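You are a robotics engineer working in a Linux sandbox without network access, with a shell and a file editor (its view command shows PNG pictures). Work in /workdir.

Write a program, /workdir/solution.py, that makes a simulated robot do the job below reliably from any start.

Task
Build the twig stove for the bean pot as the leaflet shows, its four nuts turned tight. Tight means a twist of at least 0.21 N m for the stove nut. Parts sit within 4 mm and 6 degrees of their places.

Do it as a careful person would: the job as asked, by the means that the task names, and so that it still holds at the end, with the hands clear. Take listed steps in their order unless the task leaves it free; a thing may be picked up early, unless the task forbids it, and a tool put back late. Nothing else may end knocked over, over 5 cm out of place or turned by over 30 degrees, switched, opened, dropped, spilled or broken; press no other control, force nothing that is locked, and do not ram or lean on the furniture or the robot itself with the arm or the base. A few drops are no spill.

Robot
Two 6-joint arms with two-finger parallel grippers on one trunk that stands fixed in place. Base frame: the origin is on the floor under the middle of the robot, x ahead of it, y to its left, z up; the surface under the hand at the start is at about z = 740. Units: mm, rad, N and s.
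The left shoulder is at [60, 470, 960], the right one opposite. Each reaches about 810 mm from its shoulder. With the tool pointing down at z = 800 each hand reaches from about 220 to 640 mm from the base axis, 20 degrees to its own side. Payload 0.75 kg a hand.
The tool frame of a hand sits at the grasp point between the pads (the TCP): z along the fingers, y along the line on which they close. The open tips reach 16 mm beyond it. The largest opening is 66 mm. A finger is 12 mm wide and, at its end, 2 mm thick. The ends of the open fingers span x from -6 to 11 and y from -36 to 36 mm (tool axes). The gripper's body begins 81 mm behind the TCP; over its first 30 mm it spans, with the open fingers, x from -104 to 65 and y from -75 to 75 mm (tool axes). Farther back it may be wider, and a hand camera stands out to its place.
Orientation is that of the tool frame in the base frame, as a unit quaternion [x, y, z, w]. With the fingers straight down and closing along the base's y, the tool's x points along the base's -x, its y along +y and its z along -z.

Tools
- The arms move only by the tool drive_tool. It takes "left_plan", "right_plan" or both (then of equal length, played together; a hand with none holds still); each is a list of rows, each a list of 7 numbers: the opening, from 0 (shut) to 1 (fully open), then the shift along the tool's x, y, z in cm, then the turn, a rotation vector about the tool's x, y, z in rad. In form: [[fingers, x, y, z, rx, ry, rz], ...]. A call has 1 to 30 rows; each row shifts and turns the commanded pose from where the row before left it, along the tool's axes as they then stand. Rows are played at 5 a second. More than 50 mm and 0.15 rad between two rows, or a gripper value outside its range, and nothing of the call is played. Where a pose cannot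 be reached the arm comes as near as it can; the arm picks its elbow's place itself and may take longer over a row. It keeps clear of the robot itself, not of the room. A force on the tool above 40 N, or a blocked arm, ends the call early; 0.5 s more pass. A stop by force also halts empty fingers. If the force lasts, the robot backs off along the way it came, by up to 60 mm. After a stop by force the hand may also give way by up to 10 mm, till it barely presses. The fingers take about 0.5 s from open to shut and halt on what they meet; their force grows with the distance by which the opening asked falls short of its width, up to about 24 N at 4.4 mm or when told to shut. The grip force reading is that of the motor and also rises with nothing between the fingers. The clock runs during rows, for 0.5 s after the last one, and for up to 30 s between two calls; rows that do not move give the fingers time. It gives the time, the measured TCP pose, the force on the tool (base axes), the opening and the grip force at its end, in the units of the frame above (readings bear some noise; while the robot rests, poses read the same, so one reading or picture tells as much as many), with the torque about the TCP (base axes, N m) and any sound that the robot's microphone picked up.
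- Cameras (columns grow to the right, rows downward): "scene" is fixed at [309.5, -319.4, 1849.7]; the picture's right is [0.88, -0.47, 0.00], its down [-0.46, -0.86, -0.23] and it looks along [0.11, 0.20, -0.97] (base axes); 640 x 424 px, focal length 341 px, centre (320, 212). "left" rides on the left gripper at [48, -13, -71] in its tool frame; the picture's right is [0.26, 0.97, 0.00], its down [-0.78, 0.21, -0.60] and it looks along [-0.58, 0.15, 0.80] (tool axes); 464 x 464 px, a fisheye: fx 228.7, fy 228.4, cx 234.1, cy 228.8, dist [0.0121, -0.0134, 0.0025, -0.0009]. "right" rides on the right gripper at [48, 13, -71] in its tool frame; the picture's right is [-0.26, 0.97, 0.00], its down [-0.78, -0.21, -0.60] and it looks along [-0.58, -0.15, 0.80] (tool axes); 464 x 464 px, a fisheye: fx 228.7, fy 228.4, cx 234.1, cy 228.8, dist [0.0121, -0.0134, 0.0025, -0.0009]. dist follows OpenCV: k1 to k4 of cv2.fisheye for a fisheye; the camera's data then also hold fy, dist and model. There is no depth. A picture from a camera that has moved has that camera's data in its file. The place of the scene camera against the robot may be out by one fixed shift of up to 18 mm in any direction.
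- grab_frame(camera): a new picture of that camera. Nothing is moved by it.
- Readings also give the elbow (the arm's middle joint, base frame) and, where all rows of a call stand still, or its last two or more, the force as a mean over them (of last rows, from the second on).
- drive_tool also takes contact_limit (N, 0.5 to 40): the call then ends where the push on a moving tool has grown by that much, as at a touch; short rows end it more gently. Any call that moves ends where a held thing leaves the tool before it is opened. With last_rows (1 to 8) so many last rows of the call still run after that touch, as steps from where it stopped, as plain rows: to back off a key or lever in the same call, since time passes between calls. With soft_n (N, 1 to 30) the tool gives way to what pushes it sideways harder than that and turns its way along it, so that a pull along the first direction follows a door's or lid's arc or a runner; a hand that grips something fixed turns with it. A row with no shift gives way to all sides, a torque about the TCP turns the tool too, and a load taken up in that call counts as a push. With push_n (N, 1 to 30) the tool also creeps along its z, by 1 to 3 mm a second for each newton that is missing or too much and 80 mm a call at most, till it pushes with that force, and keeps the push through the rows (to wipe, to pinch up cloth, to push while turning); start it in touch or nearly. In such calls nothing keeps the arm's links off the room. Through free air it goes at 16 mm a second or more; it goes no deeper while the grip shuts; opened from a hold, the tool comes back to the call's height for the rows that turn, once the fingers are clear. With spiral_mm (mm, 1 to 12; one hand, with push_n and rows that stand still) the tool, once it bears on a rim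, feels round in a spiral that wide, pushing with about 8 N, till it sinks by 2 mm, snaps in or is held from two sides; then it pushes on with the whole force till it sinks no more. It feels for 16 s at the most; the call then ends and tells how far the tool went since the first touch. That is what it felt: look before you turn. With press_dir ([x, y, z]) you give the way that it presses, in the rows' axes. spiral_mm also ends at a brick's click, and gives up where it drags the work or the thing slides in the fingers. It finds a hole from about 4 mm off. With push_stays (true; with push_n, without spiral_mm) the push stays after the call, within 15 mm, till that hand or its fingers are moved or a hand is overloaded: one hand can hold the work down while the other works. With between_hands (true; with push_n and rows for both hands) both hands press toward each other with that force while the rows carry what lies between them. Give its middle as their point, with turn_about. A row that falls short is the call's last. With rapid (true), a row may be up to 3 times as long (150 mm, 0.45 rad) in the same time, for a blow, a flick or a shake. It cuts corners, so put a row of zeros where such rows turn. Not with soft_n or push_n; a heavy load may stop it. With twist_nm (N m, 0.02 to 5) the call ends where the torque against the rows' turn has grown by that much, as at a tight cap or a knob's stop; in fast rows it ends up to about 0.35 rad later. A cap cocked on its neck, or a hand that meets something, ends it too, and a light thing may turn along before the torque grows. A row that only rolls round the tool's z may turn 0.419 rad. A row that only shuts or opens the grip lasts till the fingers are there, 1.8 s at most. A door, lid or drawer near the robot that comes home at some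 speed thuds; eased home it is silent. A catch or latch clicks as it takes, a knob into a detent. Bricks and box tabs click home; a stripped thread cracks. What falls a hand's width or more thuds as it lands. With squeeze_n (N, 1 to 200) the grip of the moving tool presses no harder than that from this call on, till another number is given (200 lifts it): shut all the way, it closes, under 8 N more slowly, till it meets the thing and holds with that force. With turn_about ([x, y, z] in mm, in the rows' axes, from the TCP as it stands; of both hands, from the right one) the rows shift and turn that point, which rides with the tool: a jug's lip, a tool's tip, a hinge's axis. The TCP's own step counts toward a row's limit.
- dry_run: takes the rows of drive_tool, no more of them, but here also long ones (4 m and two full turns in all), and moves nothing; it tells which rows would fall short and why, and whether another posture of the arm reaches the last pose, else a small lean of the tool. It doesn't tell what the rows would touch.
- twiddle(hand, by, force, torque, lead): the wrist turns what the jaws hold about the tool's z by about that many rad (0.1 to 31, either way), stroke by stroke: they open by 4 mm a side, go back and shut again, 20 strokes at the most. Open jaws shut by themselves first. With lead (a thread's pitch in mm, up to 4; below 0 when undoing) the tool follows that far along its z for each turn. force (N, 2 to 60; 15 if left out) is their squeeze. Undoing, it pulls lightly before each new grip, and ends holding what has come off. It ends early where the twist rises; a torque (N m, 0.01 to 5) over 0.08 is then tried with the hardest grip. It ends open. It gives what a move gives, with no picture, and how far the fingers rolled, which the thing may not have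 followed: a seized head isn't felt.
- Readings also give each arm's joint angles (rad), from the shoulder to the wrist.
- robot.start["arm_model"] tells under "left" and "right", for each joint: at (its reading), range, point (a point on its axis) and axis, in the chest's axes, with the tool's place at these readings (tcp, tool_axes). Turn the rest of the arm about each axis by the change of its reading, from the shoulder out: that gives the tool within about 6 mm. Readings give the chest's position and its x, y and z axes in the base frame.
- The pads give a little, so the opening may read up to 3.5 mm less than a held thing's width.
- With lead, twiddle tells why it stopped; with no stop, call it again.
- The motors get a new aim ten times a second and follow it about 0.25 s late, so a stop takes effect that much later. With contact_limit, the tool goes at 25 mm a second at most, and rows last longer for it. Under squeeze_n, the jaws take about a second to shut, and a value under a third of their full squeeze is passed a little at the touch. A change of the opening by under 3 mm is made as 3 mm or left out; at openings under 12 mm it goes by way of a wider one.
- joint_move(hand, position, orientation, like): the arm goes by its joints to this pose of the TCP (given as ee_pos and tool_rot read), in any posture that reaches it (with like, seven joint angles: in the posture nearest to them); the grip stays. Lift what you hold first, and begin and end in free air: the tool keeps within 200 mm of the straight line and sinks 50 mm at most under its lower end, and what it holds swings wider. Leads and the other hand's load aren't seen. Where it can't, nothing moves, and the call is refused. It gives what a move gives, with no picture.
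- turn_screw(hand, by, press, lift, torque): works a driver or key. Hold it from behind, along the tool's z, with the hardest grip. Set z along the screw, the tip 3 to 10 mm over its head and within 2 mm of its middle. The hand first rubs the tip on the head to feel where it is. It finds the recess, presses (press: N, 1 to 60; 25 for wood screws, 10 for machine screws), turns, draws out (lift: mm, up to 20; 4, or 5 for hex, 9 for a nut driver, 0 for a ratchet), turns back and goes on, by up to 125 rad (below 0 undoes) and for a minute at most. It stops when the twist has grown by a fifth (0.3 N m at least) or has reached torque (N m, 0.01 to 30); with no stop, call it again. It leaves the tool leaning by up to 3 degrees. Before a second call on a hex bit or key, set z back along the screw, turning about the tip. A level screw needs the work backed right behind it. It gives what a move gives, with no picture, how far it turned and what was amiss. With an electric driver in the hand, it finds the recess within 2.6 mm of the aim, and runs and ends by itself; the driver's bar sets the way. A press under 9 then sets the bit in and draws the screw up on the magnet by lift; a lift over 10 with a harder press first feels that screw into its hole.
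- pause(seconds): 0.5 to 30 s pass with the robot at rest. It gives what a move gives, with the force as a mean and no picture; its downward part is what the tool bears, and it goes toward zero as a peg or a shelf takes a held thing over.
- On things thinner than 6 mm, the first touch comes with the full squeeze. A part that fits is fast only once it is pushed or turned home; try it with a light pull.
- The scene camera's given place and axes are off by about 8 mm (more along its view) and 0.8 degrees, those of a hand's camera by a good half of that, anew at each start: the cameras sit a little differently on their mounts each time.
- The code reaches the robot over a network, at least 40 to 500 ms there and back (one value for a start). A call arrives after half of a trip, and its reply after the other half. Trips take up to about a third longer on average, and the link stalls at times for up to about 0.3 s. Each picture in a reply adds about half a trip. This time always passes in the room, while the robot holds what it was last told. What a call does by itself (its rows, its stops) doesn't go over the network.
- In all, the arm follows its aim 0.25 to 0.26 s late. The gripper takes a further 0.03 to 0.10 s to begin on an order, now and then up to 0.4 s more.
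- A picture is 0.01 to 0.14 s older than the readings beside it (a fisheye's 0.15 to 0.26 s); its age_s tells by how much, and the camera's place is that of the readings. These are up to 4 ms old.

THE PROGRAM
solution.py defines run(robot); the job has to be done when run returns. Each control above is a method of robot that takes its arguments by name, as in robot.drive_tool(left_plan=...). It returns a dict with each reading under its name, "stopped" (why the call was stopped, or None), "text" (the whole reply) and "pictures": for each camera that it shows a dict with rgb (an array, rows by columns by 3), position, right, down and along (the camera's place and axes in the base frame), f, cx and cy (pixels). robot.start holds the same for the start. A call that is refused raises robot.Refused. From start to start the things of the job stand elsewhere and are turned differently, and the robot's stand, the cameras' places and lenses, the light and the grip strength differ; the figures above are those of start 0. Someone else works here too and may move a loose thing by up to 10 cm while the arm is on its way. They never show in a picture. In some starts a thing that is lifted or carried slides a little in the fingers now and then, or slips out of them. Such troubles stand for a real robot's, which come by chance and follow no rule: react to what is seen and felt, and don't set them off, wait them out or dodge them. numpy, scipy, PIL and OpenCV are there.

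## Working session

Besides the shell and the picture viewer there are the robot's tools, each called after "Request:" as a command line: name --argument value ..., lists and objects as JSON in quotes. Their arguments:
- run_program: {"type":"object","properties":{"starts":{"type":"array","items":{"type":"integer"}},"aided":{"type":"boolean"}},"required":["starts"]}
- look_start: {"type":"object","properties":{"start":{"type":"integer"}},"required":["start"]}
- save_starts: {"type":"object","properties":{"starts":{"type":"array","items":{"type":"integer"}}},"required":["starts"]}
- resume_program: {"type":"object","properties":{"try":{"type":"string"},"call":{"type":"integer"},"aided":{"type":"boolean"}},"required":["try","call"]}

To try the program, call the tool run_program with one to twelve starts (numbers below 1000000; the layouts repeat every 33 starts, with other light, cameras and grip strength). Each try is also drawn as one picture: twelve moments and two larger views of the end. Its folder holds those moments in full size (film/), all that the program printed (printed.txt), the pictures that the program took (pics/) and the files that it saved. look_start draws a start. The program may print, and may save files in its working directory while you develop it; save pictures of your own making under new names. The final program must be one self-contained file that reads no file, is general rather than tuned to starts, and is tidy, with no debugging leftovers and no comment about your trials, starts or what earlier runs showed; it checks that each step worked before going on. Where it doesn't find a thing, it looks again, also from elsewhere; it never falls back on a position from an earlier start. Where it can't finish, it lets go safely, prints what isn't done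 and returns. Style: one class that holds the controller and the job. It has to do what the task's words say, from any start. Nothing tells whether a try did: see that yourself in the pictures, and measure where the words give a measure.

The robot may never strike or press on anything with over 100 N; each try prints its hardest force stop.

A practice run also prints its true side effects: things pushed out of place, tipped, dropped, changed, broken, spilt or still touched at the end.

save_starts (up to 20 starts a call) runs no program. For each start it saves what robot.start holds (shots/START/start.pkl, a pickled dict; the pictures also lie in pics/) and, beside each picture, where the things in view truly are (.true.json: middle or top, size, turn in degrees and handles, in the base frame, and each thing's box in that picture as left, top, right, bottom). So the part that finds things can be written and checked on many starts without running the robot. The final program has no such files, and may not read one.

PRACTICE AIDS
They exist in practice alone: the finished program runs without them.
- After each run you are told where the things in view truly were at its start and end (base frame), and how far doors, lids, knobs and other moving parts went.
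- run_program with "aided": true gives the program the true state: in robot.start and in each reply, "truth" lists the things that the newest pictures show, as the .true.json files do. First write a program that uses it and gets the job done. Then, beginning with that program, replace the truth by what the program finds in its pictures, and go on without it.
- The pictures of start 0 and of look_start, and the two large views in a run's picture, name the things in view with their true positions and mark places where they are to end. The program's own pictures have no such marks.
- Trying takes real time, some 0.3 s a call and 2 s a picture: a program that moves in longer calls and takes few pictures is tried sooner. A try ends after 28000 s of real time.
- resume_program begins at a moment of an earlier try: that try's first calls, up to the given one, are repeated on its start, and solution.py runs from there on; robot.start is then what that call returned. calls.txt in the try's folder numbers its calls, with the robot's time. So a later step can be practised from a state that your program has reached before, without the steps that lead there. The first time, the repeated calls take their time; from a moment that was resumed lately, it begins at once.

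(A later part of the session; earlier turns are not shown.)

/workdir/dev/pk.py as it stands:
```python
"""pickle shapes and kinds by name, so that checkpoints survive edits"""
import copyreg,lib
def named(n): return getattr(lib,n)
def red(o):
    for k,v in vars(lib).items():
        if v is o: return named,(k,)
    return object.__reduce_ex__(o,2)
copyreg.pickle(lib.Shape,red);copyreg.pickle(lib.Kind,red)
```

```bash
cd /workdir/dev; wc src/*.py; cat build.sh; cat stub_full.py; cat dv.py
```

```text
   115    418   3251 src/a_head.py
   203   1236  10072 src/b_shape.py
   149   1563   9449 src/c_parts.py
   283   1773  15388 src/d_vision.py
   130    889   7878 src/d_wsearch.py
   224   1601  12604 src/e_arm.py
    59    357   3262 src/f_calib.py
   259   1503  13527 src/g_robot.py
    99    700   6078 src/h_find.py
   141   1039   8252 src/h_plan.py
   219   1461  12452 src/i_handle.py
   149    741   7147 src/j_job.py
  2030  13281 109360 total
cd /workdir/dev; cat src/*.py > lib.py
import sys,time
sys.path.insert(0,'/workdir/dev')
from dv import *
import lib
lib.print=lambda *a:None
Dev.MOST=12
def run(robot):
    try: Dev(robot).build()
    except SystemExit as x: print(x)
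"""development wrapper: logging, checkpoints"""
import os
os.environ['OPENBLAS_NUM_THREADS']='1'
import pickle,time,sys,traceback
import numpy as np
np.set_printoptions(precision=2,suppress=True,linewidth=200)
from lib import *
import pk
class Tap:
    def __init__(s,robot): s._r=robot;s.start=robot.start;s.Refused=robot.Refused;s.n=0;s.last=robot.start;s.truth=robot.start.get('truth');s.f=open('replies.pkl','wb');s.data=None
    def __getattr__(s,k):
        def call(**kw):
            s.n+=1;r=getattr(s._r,k)(**kw)
            if 'left_ee_pos' in r: s.last=r
            if r.get('truth'): s.truth=r['truth']
            if k=='grab_frame': s.data=list(r['pictures'].values())[0]
            pickle.dump((s.n,k,kw,{a:b for a,b in r.items() if a!='pictures'}),s.f);s.f.flush()
            return r
        return call
def extra(r):
    return ' / '.join(l for l in r['text'].split('\n') if not l.startswith(('time:','chest','left_','right_')) and 'joints allow' not in l)
class Dev(StoveBuilder):
    def __init__(s,robot):
        s._log=open('log.txt','w');s._np=0;os.makedirs('looks',exist_ok=True);s._mv=open('moves.pkl','wb');s._mk=open('marks.pkl','wb')
        super().__init__(Tap(robot))
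    def note(s,*a):
        print('[%d %.0f]'%(s.robot.n,s.robot.last['time']),*[round(float(x),2) if isinstance(x,(float,np.floating)) else x for x in a],file=s._log,flush=True)
        if a[0]=='SETBACK':
            s._sb=getattr(s,'_sb',0)+1
            if s._sb>s.MOST: raise SystemExit('too many setbacks')
    MOST=7
    def say(s,*a): s.note('*',*a)
    def keep(s,p):
        p.n=s.robot.n
        pickle.dump(dict(data=s.robot.data,side=p.arm.side,joints=p.joints,width=p.arm.width,errors=p.arm.errors,mount=p.arm.mount,truth=s.robot.truth),open('looks/%04d.pkl'%s.robot.n,'wb'))
    def mark(s,p,shape,m):
        pickle.dump((p.n,shape,inverse(p.frame)@m.pose,m.share),s._mk);s._mk.flush()
    def read(s,r):
        super().read(r)
        pickle.dump((s.robot.n,[(a.command,a.joints,a.lead,a.width,a.force) for a in s.arms]),s._mv);s._mv.flush()
        if s.robot.n and extra(r): s.note('TEXT',extra(r))
        return r
    def checkpoint(s,name):
        pickle.dump({k:v for k,v in s.__dict__.items() if k[0]!='_' and k!='robot'},open('ck_%d.pkl'%s.robot.n,'wb'));s.note('CHECKPOINT',name)
    def restore(s,path):
        s.__dict__.update(pickle.load(open('/workdir/runs/'+path,'rb')));s.robot.n=int(path.split('_')[-1][:-4]);s.read(s.robot.start)
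        for a in s.arms:
            if not hasattr(a,'target'): a.target=a.joints;a.trim=np.zeros(3);a.lead=np.zeros(6)

    def go_on(s,upto=None):
        todo=[k for k in STEPS[:upto] for _ in range(len(k.seats)-sum(p.fitted for p in s.parts if p.kind is k))]
        print([k.name for k in s.assemble(todo)]);s.persist(s.finish,4)
```

```bash
cd /workdir/dev; cat src/j_job.py src/h_find.py
```

```text
    # ---- getting the base within reach

    def haul(self):
        """The shift that brings the base within easy reach, as far as the board allows; none if it would be slight."""
        rim = carry(inverse(self.board.pose) @ self.base.pose, BASE.balls[:, :3])
        excess = max(self.base.pose[0, 3] - 445, self.seats(BARS)[0].pose[0, 3] - 430)
        length = min(excess, rim[:, 0].min() - BOARD.bounds[0, 0] + 10)
        return -X * length * (length > 20)

    def set_aside(self, part, *shunned):
        """Puts the part clear of the shunned things; best upright, and off the middle, where parts change hands."""
        places = self.parkings(part, *shunned)
        for place in places:
            place.onward = (self.putting(part, place, *shunned).min() + 3 * (1 - place.pose[2, 2])
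                            + 3 * (abs(place.pose[1, 3]) < 165))
        self.move(part, places)

    def make_room(self):
        """Sets aside the small parts that the base would run into, or that the stove would hem in."""
        way = self.haul()
        stove = Thing(STOVE, pose(way) @ self.base.pose)
        sweep = [Thing(STOVE, stove.pose @ turned(Z * side * norm(way) / 600)) for side in SIDES]
        for part in self.loose(NUTS, RESTS, BARS):
            gap = clearance(part.pose[None], part.shape.balls, sweep, 100.0)[0]
            if (self.holder(part) or gap < 10 * way.any()
                    or gap < 100 and self.taking(part, *sweep)[0].min() > self.taking(part)[0].min() + 3):
                self.set_aside(part, *sweep)

    def draw_base(self):
        """Drags the base toward the robot by one of its sockets, if it stands too far off."""
        way, options = self.haul(), []
        if not way.any():
            return
        self.in_work = self.base
        for arm in self.arms:
            tools = self.base.pose @ SOCKET_GRIPS
            efforts = (self.effort(arm, pose(way) @ tools, 38, 28, self.things(self.base))
                       + self.effort(arm, tools, 38, 28, self.things()))
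            options.append((efforts.min() + arm.sign * self.base.pose[1, 3] / 100, arm, tools[efforts.argmin()]))
        effort, arm, tool = min(options, key=lambda option: option[0])
        self.say('draw', way, effort, arm.side) #DEV
        if np.isinf(effort):
            raise Setback("no hand can take hold of the base")
        self.travel(arm, raised(tool, 28), 38)
        tool = self.sight(self.look(arm), Place(self.base, inverse(self.base.pose) @ tool))
        self.grasp(arm, tool, 18, "base")
        start, before = arm.tool, self.base.pose
        self.play(arm, self.pace(arm, [arm.target, arm.target + 0.07 * arm.sign * np.eye(6)[0]], 12))
        for share in [*np.linspace(0, 1, int(norm(way) / 13) + 2)[1:], 1]:
            goal = arm.solve(pose(share * way) @ start) + arm.target - arm.joints
            self.play(arm, self.pace(arm, [arm.target, np.clip(goal, arm.joints - 0.12, arm.joints + 0.12)], 8))
            self.base.pose = pose((arm.tool - start)[:3, 3] * [1, 1, 0]) @ before
            self.note('drawn', (arm.tool - start)[:3, 3], arm.width, arm.force) #DEV
        self.play(arm, self.pace(arm, [arm.target, arm.joints], 12))
        self.let_go(arm)
        self.find_stove()
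        self.in_work = None
        if self.haul().any():
            raise Setback("the base is still too far off")

    # ---- the job

    def fit_next(self):
        """Fits one more part of the present step."""
        kind = self.step
        if not self.loose(kind):
            self.search([kind] * len(self.vacant(kind)), [], 4)
        if not self.loose(kind):
            raise Setback(f"no {kind.name} was found")
        part, seat = self.next_pair(self.loose(kind), self.vacant(kind))
        self.in_work = part
        for _ in range(4):
            if not seat.has(part):
                direct = not self.holder(part) and self.first_move(part, [seat])[0] < 1.5 * RELAY_EFFORT
                self.move(part, [seat] if direct else self.relays(part, seat))
        if not seat.has(part):
            raise Setback(f"the {kind.name} gets no nearer to its place")
        if kind is NUTS:
            self.checkpoint('nut on') #DEV
            self.tighten(part, seat)
        part.pose, part.fitted, self.in_work = seat.pose, True, None
        self.checkpoint('fitted ' + kind.name) #DEV

    def recover(self):
        """Gets the hands free after a setback, and looks where the work is now."""
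        for arm in self.arms:
            if not arm.parked:
                self.play(arm, self.pace(arm, [arm.target, arm.joints], 12), rest=2)
                if arm.load and arm.width > 0.6:
                    self.withdraw(arm)
                else:
                    self.let_go(arm)
                self.swing(arm, arm.target)
        work = self.in_work
        if work and gap_at(work.middle, [Thing(STOVE, self.base.pose)]) < 60:
            self.find_stove()
        if work in self.parts and not self.holder(work):
            self.find_part(work)

    def persist(self, action, tries):
        """Does a piece of the job, afresh after each setback; tells whether it came off."""
        for self.setbacks in range(tries):
            try:
                if self.setbacks:
                    self.recover()
                action()
                return True
            except (Setback, self.robot.Refused) as setback:
                self.note('SETBACK', setback) #DEV
                print(f"Setback: {setback}")
        return False

    def finish(self):
        """Puts down what a hand may still hold, and takes both hands clear."""
        self.in_work = None
        for arm in self.arms:
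            if arm.load and not self.setbacks:
                self.put(arm, [Place(place.host, place.frame, place.entry, place.fall, 0.0)
                               for place in self.parkings(arm.load)])
            elif arm.load:
                tools = np.array([raised(arm.tool, -drop) for drop in range(0, 400, 2)])
                self.slide(arm, tools[np.argmax(clearance(tools, arm.balls(), self.things()) < 2)], 6)
                self.let_go(arm)
            self.park(arm)

    def build(self):
        """Does the whole job, and prints how it ended."""
        undone = [kind for kind in STEPS for _ in kind.seats]
        if self.persist(self.get_bearings, 3):
            self.checkpoint('searched') #DEV
            if not (self.persist(self.make_room, 4) and self.persist(self.draw_base, 3)):
                self.persist(self.recover, 2)
                self.persist(self.finish, 3)
            self.checkpoint('drawn') #DEV
            undone = self.assemble(undone)
        self.persist(self.finish, 4)
        print(f"Not fitted: {', '.join(kind.name for kind in undone)}." if undone else "The stove is built.")

    def assemble(self, kinds):
        """Fits such parts in turn, till one fails; gives the kinds of those that are left."""
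        for index, self.step in enumerate(kinds):
            if not self.persist(self.fit_next, 8):
                return kinds[index:]
        return []


def run(robot):
    StoveBuilder(robot).build()

    def screens(self, picture, thing):
        """What may hide the thing in a hand camera's picture."""
        loads = [arm.load for arm in self.arms if arm.load and arm.load is not thing]
        things = [other for other in self.things(thing) if other.shape is not TABLE_TOP]
        return things + loads + self.other(picture.arm).bulk()

    def locate(self, picture, thing, guess, spread, *others):
        """Matches a thing near a guess of its pose; or more widely around other guesses, if it fits clearly better."""
        screens = self.screens(picture, thing)
        match = Fit([picture], thing.shape, guess, spread, screens).best()
        if match.share < 0.6 + 0.2 * self.setbacks and match.length and others:
            wide = [Fit([picture], thing.shape, each, 8 * spread, screens).best(6) for each in others]
            self.note('    wide', match.share, max(wide, key=merit).share, show(inverse(guess) @ max(wide, key=merit).pose)) #DEV
            match = max((each for each in wide if each.share > match.share + 0.1 and each.length > 0.6 * match.length),
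                        key=merit, default=match)
        self.mark(picture, thing.shape, match) #DEV
        return match

    def drift(self, picture, mark):
        """The match of a large thing, which shows how far the camera is from where the arm has it."""
        match = self.locate(picture, mark, mark.pose, doubt(2.3, 0.45, inverse(mark.pose) @ picture.frame), mark.pose)
        self.note('drift', match.share, match.length, match.surprise, show(inverse(mark.pose) @ match.pose)) #DEV
        return match

    def view(self, target, distance, shunned=(), slant=20):
        """A list with one picture of the target, by the free hand that sees it best; empty if neither does."""
        views = [(*self.viewpoint(arm, target, distance, slant * DEG, self.things(), self.things(), shunned, 830), arm)
                 for arm in self.arms if not arm.load]
        _, tool, arm = min(views, key=lambda each: each[0])
        if tool is None:
            return []
        self.travel(arm, tool, 66)
        picture = self.look(arm)
        match = self.drift(picture, self.board)
        if match.length > 500 and match.share > 0.45:
            picture.frame = self.board.pose @ inverse(match.pose) @ picture.frame
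        return [picture]

    def two_views(self, target, distance):
        pictures = self.view(target, distance)
        return pictures + self.view(target, distance, [picture.eye for picture in pictures], 35)

    def search(self, kinds, pictures, rounds):
        """Finds such parts in the pictures, and goes on looking where they may be till none is lacking."""
        for count in range(rounds + 1):
            search = Search(pictures, self.board, self.things())
            self.parts += search.find(kinds, max(0.54 - 0.03 * count, 0.45))
            kinds = search.wanted
            self.say('search', count, [kind.name for kind in kinds], np.round(search.leads[:2]).tolist()) #DEV
            if not kinds or count == rounds:
                break
            for target in search.leads[:2] + search.blind_spots(50 + 25 * count, 2 + count):
                near = [picture.eye for picture in pictures if norm(picture.eye - target) < 280]
                pictures = pictures + self.view(target, 200, near)

    def find_stove(self):
        """Measures the pose of the base and what is fitted to it anew; by the top, once that hides the base."""
        fitted = [part for part in self.parts if part.fitted] + [self.base]
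        mark = next(thing for thing in fitted if thing.shape in (TOP, BASE))
        pictures, before = self.two_views(mark.middle, 260), mark.pose

        def fit(guess):
            screens = [Thing(thing.shape, guess @ inverse(before) @ thing.pose) for thing in fitted if thing is not mark]
            return Fit(pictures, mark.shape, guess, doubt((4, 4, 1.5), (0.6, 0.6, 2.5)), screens).best()

        stances = [turned(Z * angle * DEG) @ pose(turn=before[:3, :3]) for angle in range(-40, 41, 2)]
        places = before[:3, 3] + grid(-112, 112, -112, 112, 4)
        guesses = scan(pictures, mark.shape, stances, places, most=150)[:3] if pictures else []
        match = max(map(fit, [before] + [guess for _, guess in guesses]), key=merit)
        self.say('base', match.share, match.length, show(inverse(before) @ match.pose)) #DEV
        if match.share < 0.35:
            raise Setback("the stove was not found again")
        for thing in fitted:
            thing.pose = match.pose @ inverse(before) @ thing.pose

    def find_part(self, part):
        """Finds a part that may have slipped or been moved: in a seat, where it was, below there, else anywhere."""
        kind, others = part.kind, self.things(part)
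        spot = np.r_[part.middle[:2], Search([], self.board, others).ground(part.middle[None]) + part.shape.middle[2]]
        pictures = self.two_views(spot, 130 + 1.5 * part.shape.radius)

        def fit(guess, shift, turn):
            return Fit(pictures, part.shape, guess, doubt(shift, turn, pose(part.shape.middle)), others).best(8)

        search = Search(pictures, self.board, others)
        matches = [resting(pictures, kind, fit(part.pose, 5, 10 if kind.small else 4), others), search.identify(kind, spot)]
        match = max((each for each in matches if search.plausible(kind, each)), key=support, default=Match(part.pose))
        self.say('found', kind.name, match.share, match.length, show(inverse(part.pose) @ match.pose)) #DEV
        seat = min(self.vacant(kind), key=lambda place: norm((place.pose - part.pose)[:2, 3]))
        seated = fit(seat.pose, 1, 0.5) if norm((seat.pose - part.pose)[:2, 3]) < 20 else Match(seat.pose)
        self.note('    in seat', seated.share, seated.length, seated.surprise) #DEV
        if seat.bears_out(seated) and support(seated) > 0.6 * support(match):
            part.pose = seat.pose
        elif match.share > 0.5:
            part.pose = match.pose
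        else:
            self.parts.remove(part)
            self.search([kind], pictures, 5)
```

```bash
cd /workdir/dev; cat src/i_handle.py src/h_plan.py
```

```text
    # ---- taking and putting

    def find_again(self, arm, part):
        """Measures the pose of a loose part anew from close by; sheets show edge on, and could be mistaken farther off."""
        spread = doubt((4, 4, 2.5), (1.5, 1.5, 5) if part.kind.small else (1, 1, 2), inverse(part.pose) @ pose(part.middle))
        match = self.locate(self.look(arm), part, part.pose, spread, *[part.pose] * (part.kind not in (WALLS, FRONTS)))
        self.note('again', part.kind.name, match.share, match.length, match.surprise, show(inverse(part.pose) @ match.pose)) #DEV
        if match.share < 0.46 - 0.02 * self.setbacks:
            raise Setback(f"the {part.kind.name} is not where it was")
        part.pose = match.pose

    def check_hold(self, arm, picture, turn=5):
        """Measures how the hand holds its load, which may slide, and turn by some degrees, between the pads."""
        part, pinch = arm.load, arm.grip @ pose(PINCH)
        loose = part.kind is TOPS
        slips = [to_change(pose(-PINCH) @ arm.hold @ pinch) * [1, 0, 1, loose, 1, loose]]
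        slips += [np.r_[0 * Y, angle * DEG * Y] for angle in (-40, -20, 0, 20, 40) if self.setbacks]
        guesses = [arm.tool @ pose(PINCH) @ from_change(slip) @ inverse(pinch) for slip in slips]
        spread = doubt((2.5, 0.4, 2.5), (4, 5, 3) if loose else (0.6, turn, 0.6), pinch)
        match = self.locate(picture, part, guesses[0], spread, *guesses)
        self.note('hold', arm.width, match.share, int(match.length), match.surprise, show(pose(-PINCH) @ inverse(arm.tool) @ match.pose @ pinch)) #DEV
        if match.share < 0.3:
            raise Setback(f"the {part.kind.name} does not sit in the hand as it did")
        part.pose, arm.hold = match.pose, inverse(arm.tool) @ match.pose

    def sight(self, picture, place):
        """The pose of the place as the picture shows it, by its host or, if that is hidden, by the board."""
        for mark in (place.host, self.board):
            match = self.drift(picture, mark)
            if match.length > 300 and match.share > 0.4:
                return match.pose @ inverse(mark.pose) @ place.pose
            if match.length > 300 and mark is not self.board:
                raise Setback("the stove is not where it was")
        return place.pose

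    def inspect(self, arm, part, place):
        """Checks that the part is in its place; gives the place's pose as the arm sees it, and the part's offset."""
        picture, play = self.look(arm), 3.5 * (part.kind is NUTS)
        frame = self.sight(picture, place)
        spread = doubt((1.5, 1.5, 1.5 + play / 2), 3 if part.kind.small else 0.5, pose(part.shape.middle))
        match = Fit([picture], part.shape, frame @ pose(play * Z), spread, self.screens(picture, part)).best()
        self.mark(picture, part.shape, match) #DEV
        self.say('seated', part.kind.name, match.share, match.surprise, show(inverse(frame) @ match.pose)) #DEV
        if not place.bears_out(match):
            raise Setback(f"the {part.kind.name} is not where it was put")
        return frame, carry(inverse(frame), match.pose[:3, 3])

    def grasp(self, arm, tool, width, name):
        """Comes down to this pose of the tool, and shuts the fingers on a thing of this width."""
        self.settle(arm, raised(tool, 20), PINCH, (2.5, 2.5, 5))
        self.settle(arm, tool, PINCH, (1.5, 1.5, 2))
        self.set_fingers(arm, 0, squeeze_n=200)
        self.note('gripped', arm.width, width) #DEV
        if not -3.5 < arm.width - width < 2.5 or arm.width < 0.6:
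            raise Setback(f"the fingers did not get the {name}")

    def take(self, arm, part, tool, width):
        """Grips the part at this pose of the tool and lifts it clear."""
        lift, grip = self.depth(part) + 12, inverse(part.pose) @ tool
        self.travel(arm, raised(tool, 28), min(width + 2 * part.kind.gape, 66))
        self.find_again(arm, part)
        if norm(to_change(inverse(tool) @ part.pose @ grip) / [14, 14, 14, 0.3, 0.3, 0.3]) > 1:
            raise Setback(f"the {part.kind.name} has moved")
        self.grasp(arm, part.pose @ grip, width, part.kind.name)
        arm.load, arm.grip, arm.hold = part, grip, inverse(arm.tool) @ part.pose
        self.slide(arm, raised(arm.tool, lift), 6, rest=1)
        self.check_hold(arm, self.look(arm))

    def aim(self, arm, place, fold, turn=2):
        """The tool's pose that has the load in its place, by a fresh look."""
        picture = self.look(arm)
        self.check_hold(arm, picture, turn)
        return self.sight(picture, place) @ fold @ inverse(arm.hold)

    @staticmethod
    def astray(arm, place, tool):
        """How far the load's foot is above its place, at the most, and how far it is beside it."""
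        (x0, y0, z0), (x1, y1, _) = arm.load.shape.bounds
        foot = carry(arm.hold, [(0, 0, 0)] if arm.load.kind.round else list(itertools.product((x0, x1), (y0, y1), [z0])))
        misses = carry(arm.tool, foot) - carry(tool, foot)
        return (misses @ place.up).max(), norm(np.cross(misses, place.up)).max()

    def lower(self, arm, place, tool, start, end):
        """Lowers the load from one height over its place to another; if it meets something, rubs it round on that."""
        foot = arm.hold[:3, 3]
        for wanted in np.arange(start - 3, end - 9, -3):
            self.slide(arm, place.over(tool, wanted))
            miss = carry(tool, foot) - carry(arm.tool, foot)
            height = -miss @ place.up
            self.note('lower', wanted, miss, arm.force) #DEV
            if height < end + 1.5:
                return
            if height > wanted + 6:
                break
            arm.trim = np.clip(arm.trim + 0.5 * (miss + height * place.up), -9, 9)
        if place.entry:
            self.rub(arm, place.over(tool, height - 6))

    def rub(self, arm, tool):
        """Moves round this pose of the tool in a spiral."""
        shares = np.linspace(0, 1, 28)
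        spiral = np.interp(shares, (0, 0.75, 1), (1, 4, 0)) * np.exp(7j * np.pi * shares)
        shifts = poses(np.c_[spiral.real, spiral.imag, 0 * shares] + arm.trim, np.eye(3))
        self.play(arm, arm.solve(shifts @ tool), rest=1)
        self.note('rubbed', (tool - arm.tool)[:3, 3], arm.force) #DEV

    def insert(self, arm, place, fold):
        """Brings the load down into its place."""
        tool, inside = self.aim(arm, place, fold, 5), max(place.entry - 9, place.fall)
        for attempt in range(5):
            self.settle(arm, place.over(tool, place.entry + 8), arm.hold[:3, 3], (1.2, 1.2, 4))
            tool = self.aim(arm, place, fold, 5 if attempt else 2)
            self.lower(arm, place, tool, place.entry + 8, inside)
            tool = self.aim(arm, place, fold)
            height, aside = self.astray(arm, place, tool)
            self.note('in', attempt, height, aside, rotation_vector(tool @ inverse(arm.tool)) / DEG) #DEV
            if place.fall + 2.5 < height < place.entry - 3:
                self.slide(arm, place.over(tool, place.fall + 3), 5)
                self.lower(arm, place, tool, place.fall + 3, place.fall)
                tool = self.aim(arm, place, fold)
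                height, aside = self.astray(arm, place, tool)
                self.note('down', attempt, height, aside, rotation_vector(tool @ inverse(arm.tool)) / DEG) #DEV
            if height < place.fall + 4 + place.entry / 25 and aside < (4.5 + place.entry / 25 if place.entry else 10):
                self.say('inserted', arm.load.kind.name, attempt, height, aside) #DEV
                return
        raise Setback(f"the {arm.load.kind.name} does not go into its place")

    def withdraw(self, arm):
        self.play(arm, self.pace(arm, arm.rise(arm.target, arm.tool_at(arm.target)[2, 3] + 38), 8), rest=1)

    def let_go(self, arm):
        """Opens the fingers a little, if they are shut, and draws them up."""
        arm.load = None
        if not arm.opening:
            self.set_fingers(arm, min(max(arm.width + 11, 14), 66))
        self.withdraw(arm)

    def put(self, arm, places):
        """Puts the load in the best of these places, and checks that it stays there."""
        part, options = arm.load, []
        for place in places:
            tools = place.over(place.pose, place.fall) @ part.kind.folds @ inverse(arm.hold)
            efforts = self.effort(arm, tools, min(arm.width + 10, 66), place.entry + 10 - place.fall, self.things())
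            options.append((efforts.min() + place.onward, place, part.kind.folds[efforts.argmin()]))
        effort, place, fold = min(options, key=lambda option: option[0])
        self.note('put', effort) #DEV
        if np.isinf(effort):
            raise Setback(f"the {part.kind.name} can't be put down as it is held")
        self.travel(arm, place.over(place.pose, place.entry + 14) @ fold @ inverse(arm.hold))
        self.checkpoint('hover') #DEV
        self.note('joints', arm.joints) #DEV
        self.insert(arm, place, fold)
        self.let_go(arm)
        part.pose = place.pose
        if place.host is self.board:
            self.find_again(arm, part)
        else:
            self.inspect(arm, part, place)

    def move(self, part, places):
        """Takes the part, unless a hand has it already, and puts it in the best of these places."""
        self.in_work, arm = part, self.holder(part)
        if arm is None:
            effort, arm, tool, width = self.first_move(part, places)
            self.say('move', part.kind.name, effort, arm.side, len(places)) #DEV
            if np.isinf(effort):
                raise Setback(f"no hand can take the {part.kind.name} to its place")
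            self.take(arm, part, tool, width)
        self.put(arm, places)

    # ---- turning the nuts

    def stroke(self, seat):
        """The arm and the tool's poses for the best clockwise stroke about the stud of this seat."""
        options = []
        for arm, grip in itertools.product(self.arms, NUTS.grips[NUTS.grips[:, 2, 2] < -0.6]):
            tools = seat.over(seat.pose, 2) @ spins(36)[::-1] @ grip
            efforts = self.effort(arm, tools.copy(), 42, 25, self.things(*self.loose(NUTS)))
            for count in (4, 6, 8, 10, 12, 15, 20, 29):
                arcs = (np.arange(36)[:, None] + np.arange(count)) % 36
                arc = arcs[efforts[arcs].max(1).argmin()]
                options.append((efforts[arc].max() + 3 * (1 + grip[2, 2]) + 15 / count, arm, tools[arc]))
        effort, arm, tools = min(options, key=lambda option: option[0])
        self.say('stroke', effort, arm.side, len(tools), np.arccos(-tools[0, 2, 2]) / DEG) #DEV
        if np.isinf(effort):
            raise Setback("no hand can turn the nut")
        return arm, tools

    def tighten(self, nut, seat):
        """Turns the nut down, stroke by stroke, till the twist is enough."""
        arm, tools = self.stroke(seat)
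        self.travel(arm, seat.over(tools[0], 25), 42)
        frame, offset = self.inspect(arm, nut, seat)
        tools = frame @ pose(offset * [1, 1, 0]) @ inverse(seat.pose) @ tools
        self.settle(arm, tools[0], PINCH, (2, 2, 2))
        bites = 0
        for _ in range(int(36 * (max(offset[2], 0) + 1.5) / (len(tools) - 1)) + 3):
            path = self.pace(arm, arm.solve(pose(arm.trim) @ tools), 30 if bites else 105)
            arm.opening = 0
            bites = bites + 1 if self.play(arm, [arm.target, *path], rapid=True, twist_nm=TIGHT) else 0
            if not 22 < arm.width < 31:
                raise Setback("the fingers did not get the nut on its stud")
            done = norm(arm.solve(tools) - arm.joints).argmin()
            self.note('stroked', bites, done, arm.width, np.array(self.robot.last[arm.side + '_torque'])) #DEV
            if bites == 2:
                self.let_go(arm)
                self.swing(arm, arm.target)
                if self.inspect(arm, nut, seat)[1][2] > 2:
                    raise Setback("the nut binds before it is down")
                return
            arm.opening = 42
            back = [arm.target, *arm.solve(pose(arm.trim) @ tools[done::-1])]
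            self.play(arm, [arm.target, *self.pace(arm, back, 125)], rapid=True)
            if bites:
                self.swing(arm, arm.target)
            miss = carry(tools[0], PINCH) - carry(arm.tool, PINCH)
            self.note('    back', miss) #DEV
            arm.trim = np.clip(arm.trim + 0.3 * miss, -9, 9)
        raise Setback("the nut does not get tight")
    # ---- planning

    @staticmethod
    def effort(arm, tools, opening, lift, things):
        """How awkward each of these poses of the tool is, with the way up from it; infinite if it can't be had.

        Poses that leave the fingertips too little room are raised a little, in place.
        """
        leeway = np.min([arm.leeway(arm.solve(raised(tools, height))) for height in (0, lift)], 0)
        balls = Hand(opening).balls(arm.sign)
        margins = np.outer(np.minimum(0.06 * (17 - balls[:, 2]), 7), (0, 0, 0, 1))
        gaps = np.full(len(tools), -10.0)
        reached = (leeway > -0.01) & (tools[:, 2, 2] < -0.25)
        gaps[reached] = clearance(tools[reached], balls + margins, things, 8.0)
        rises = np.where(gaps > -3.5, np.clip(2 - gaps, 0, 4.5), 0)
        tools[:, 2, 3] += rises
        gaps[rises > 0] = clearance(tools[rises > 0], balls + margins, things, 8.0)
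        able = gaps > -6
        cramped = able & (gaps < 0.3)
        able[cramped] = clearance(tools[cramped], balls + 0.35 * margins, things, 8.0) > -1
        efforts = (40 * np.maximum(0.25 - leeway, 0) ** 2 + (10 - 100 * leeway) * (leeway < 0.07)
                   + 0.03 * (8 - gaps) ** 2 + 3 * cramped + 0.2 * rises + 2 * (1 + tools[:, 2, 2]) + 8 * tools[:, 2, 1] ** 2)
        return np.where(able, efforts, np.inf)

    def grip_efforts(self, part, frame, gape, lift, shunned, for_good=False):
        """The efforts and the tool's poses for the part at this pose, by arm, fold and grip.

        Unless it is to stay there for good, the shoulder has to be strong enough to lift it.
        """
        kind, things = part.kind, self.things(part) + list(shunned)
        tools = np.array([kind.squared(frame) @ kind.folds[:, None] @ kind.grips] * 2)
        efforts = np.zeros(tools.shape[:3])
        for (side, arm), width in itertools.product(enumerate(self.arms), np.unique(kind.widths)):
            chosen = np.broadcast_to(kind.widths == width, efforts.shape[1:])
            some = tools[side, chosen]
            overload = np.maximum(arm.overload(arm.solve(some), kind.weight, frame[:3, 3]) + 0.07, 0)
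            efforts[side, chosen] = (self.effort(arm, some, min(width + 2 * gape, 66), lift, things)
                                     + (10 if for_good else 600) * overload ** 2)
            tools[side, chosen] = some
        return efforts + kind.strains, tools

    def taking(self, part, *shunned):
        """The efforts and the tool's poses for taking the part from where it is."""
        return self.grip_efforts(part, part.pose, part.kind.gape, self.depth(part) + 15, shunned)

    def putting(self, part, place, *shunned):
        """The efforts of putting the part there, by arm and grip."""
        frame, lift = raised(place.pose, place.fall), place.entry + 10 - place.fall
        return self.grip_efforts(part, frame, 5, lift, shunned, place.host is not self.board)[0].min(1)

    def depth(self, part):
        """How far the part has to be lifted to be clear of what is around it."""
        heights = np.arange(5, 125, 5)
        gaps = clearance(poses(np.outer(heights, Z), np.eye(3)) @ part.pose, part.shape.balls, self.things(part))
        return heights[np.argmax(gaps > 4.5)]

    def seats(self, kind):
        host = next(part for part in self.parts if part.kind is TOPS) if kind in (NUTS, RESTS) else self.base
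        return [Place(host, frame, kind.entry, kind.fall, 0.0) for frame in kind.seats]

    def vacant(self, kind):
        fitted = [part for part in self.parts if part.kind is kind and part.fitted]
        return [seat for seat in self.seats(kind) if not any(map(seat.has, fitted))]

    def loose(self, *kinds):
        return [part for part in self.parts if part.kind in kinds and not part.fitted]

    def holder(self, part):
        return next((arm for arm in self.arms if arm.load is part), None)

    def free_spots(self, part, things):
        """Some poses on the board, in its frame, with room for the part and the fingers."""
        spots = grid(-260, 160, -424, 424, 4)
        places = carry(self.board.pose, spots)
        empty = clearance(poses(places, np.eye(3)), np.array([(0, 0, 6, 0.0), (0, 0, 15, 0)]), things, 5.0) > 3
        borne = (np.abs(spots[:, :2]) + (44 if part.kind is GRATES else 24) <= BOARD.bounds[1, :2]).all(1)
        around, found = grid(-120, 120, -120, 120, 4), []
        for poise in part.kind.poises:
            local = carry(inverse(poise), around + carry(poise, part.shape.middle))
            needed = norm(local - np.clip(local, *part.shape.bounds)) < (16 if part.kind.small else 8)
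            free = borne & (cv2.erode(np.uint8(empty).reshape(106, -1), np.uint8(needed).reshape(61, 61)).ravel() > 0)
            handy = [(250, 90, TABLE), (250, -90, TABLE), (400, -200, TABLE), (380, 200, TABLE), part.middle]
            chosen = {norm(places[free] - point).argmin() for point in handy if free.any()}
            found += [pose(spots[free][index]) @ poise for index in chosen]
        return found

    def parkings(self, part, *shunned):
        """The places where the part can be left for the other hand, or for another grip."""
        kind, things = part.kind, self.things(part) + list(shunned)
        slots = self.seats(kind) + self.seats(FRONTS) * (kind is WALLS) if kind is self.step is not NUTS else []
        places = ([Place(self.board, rack, 0 if kind in (PANS, GRATES, TOPS) else 18) for rack in kind.racks]
                  + [Place(slot.host, slot.frame, kind.entry, kind.fall) for slot in slots]
                  + [Place(self.board, spot) for spot in self.free_spots(part, things)])
        others = [thing.middle for thing in things if thing.kind is kind or thing.kind is FRONTS]
        return [place for place in places if clearance(place.pose[None], part.shape.balls, things)[0] > -2
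                and all(norm(other - carry(place.pose, part.shape.middle)) > 12 for other in others)]

    def relays(self, part, seat):
        """The seat and the parking places, with the effort of the rest of the way from each."""
        places = [seat] + self.parkings(part)
        efforts = np.array([self.putting(part, place).ravel() for place in places])
        links = (efforts[:, None] + efforts).min(2) + RELAY_EFFORT
        onward = np.array([place.onward for place in places])
        for _ in range(3):
            onward = np.minimum(onward, (links + onward).min(1))
        for place, effort in zip(places, onward):
            place.onward = effort
        return places

    def next_pair(self, parts, seats):
        """The part to fit next and its seat, of like parts that are shared out among the seats at the least effort.

        The easiest goes first, unless another would be hemmed in later on.
        """
        for part, seat in itertools.product(parts, seats):
            if seat.has(part):
                return part, seat

        def joined(take, put):
            return min((take + put).min(), min(take.min(), 15) + min(put.min(), 15) + RELAY_EFFORT)

        def rank(pair):
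            seat, part = seats[pair[0]], parts[pair[1]]
            others = [Thing(part.shape, other.pose) for other in seats if other is not seat]
            later = joined(self.taking(part, *others)[0].min(1), self.putting(part, seat, *others))
            return part is not self.in_work, 3 * efforts[pair] - 2 * later

        takes = [self.taking(part)[0].min(1) for part in parts]
        puts = [self.putting(parts[0], seat) for seat in seats]
        efforts = np.array([[joined(take, put) for take in takes] for put in puts])
        row, column = min(zip(*linear_sum_assignment(efforts)), key=rank)
        return parts[column], seats[row]

    def first_move(self, part, places):
        """The effort, the arm, its pose and its grip's width for the best way by one of these places."""
        efforts, tools = self.taking(part)
        efforts = efforts + np.min([self.putting(part, place) + place.onward for place in places], 0)[:, None]
        efforts += self.setbacks * self.random.random((2, 1, efforts.shape[2]))
        side, fold, grip = np.unravel_index(efforts.argmin(), efforts.shape)
        return efforts.min(), self.arms[side], tools[side, fold, grip], part.kind.widths[grip]
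```

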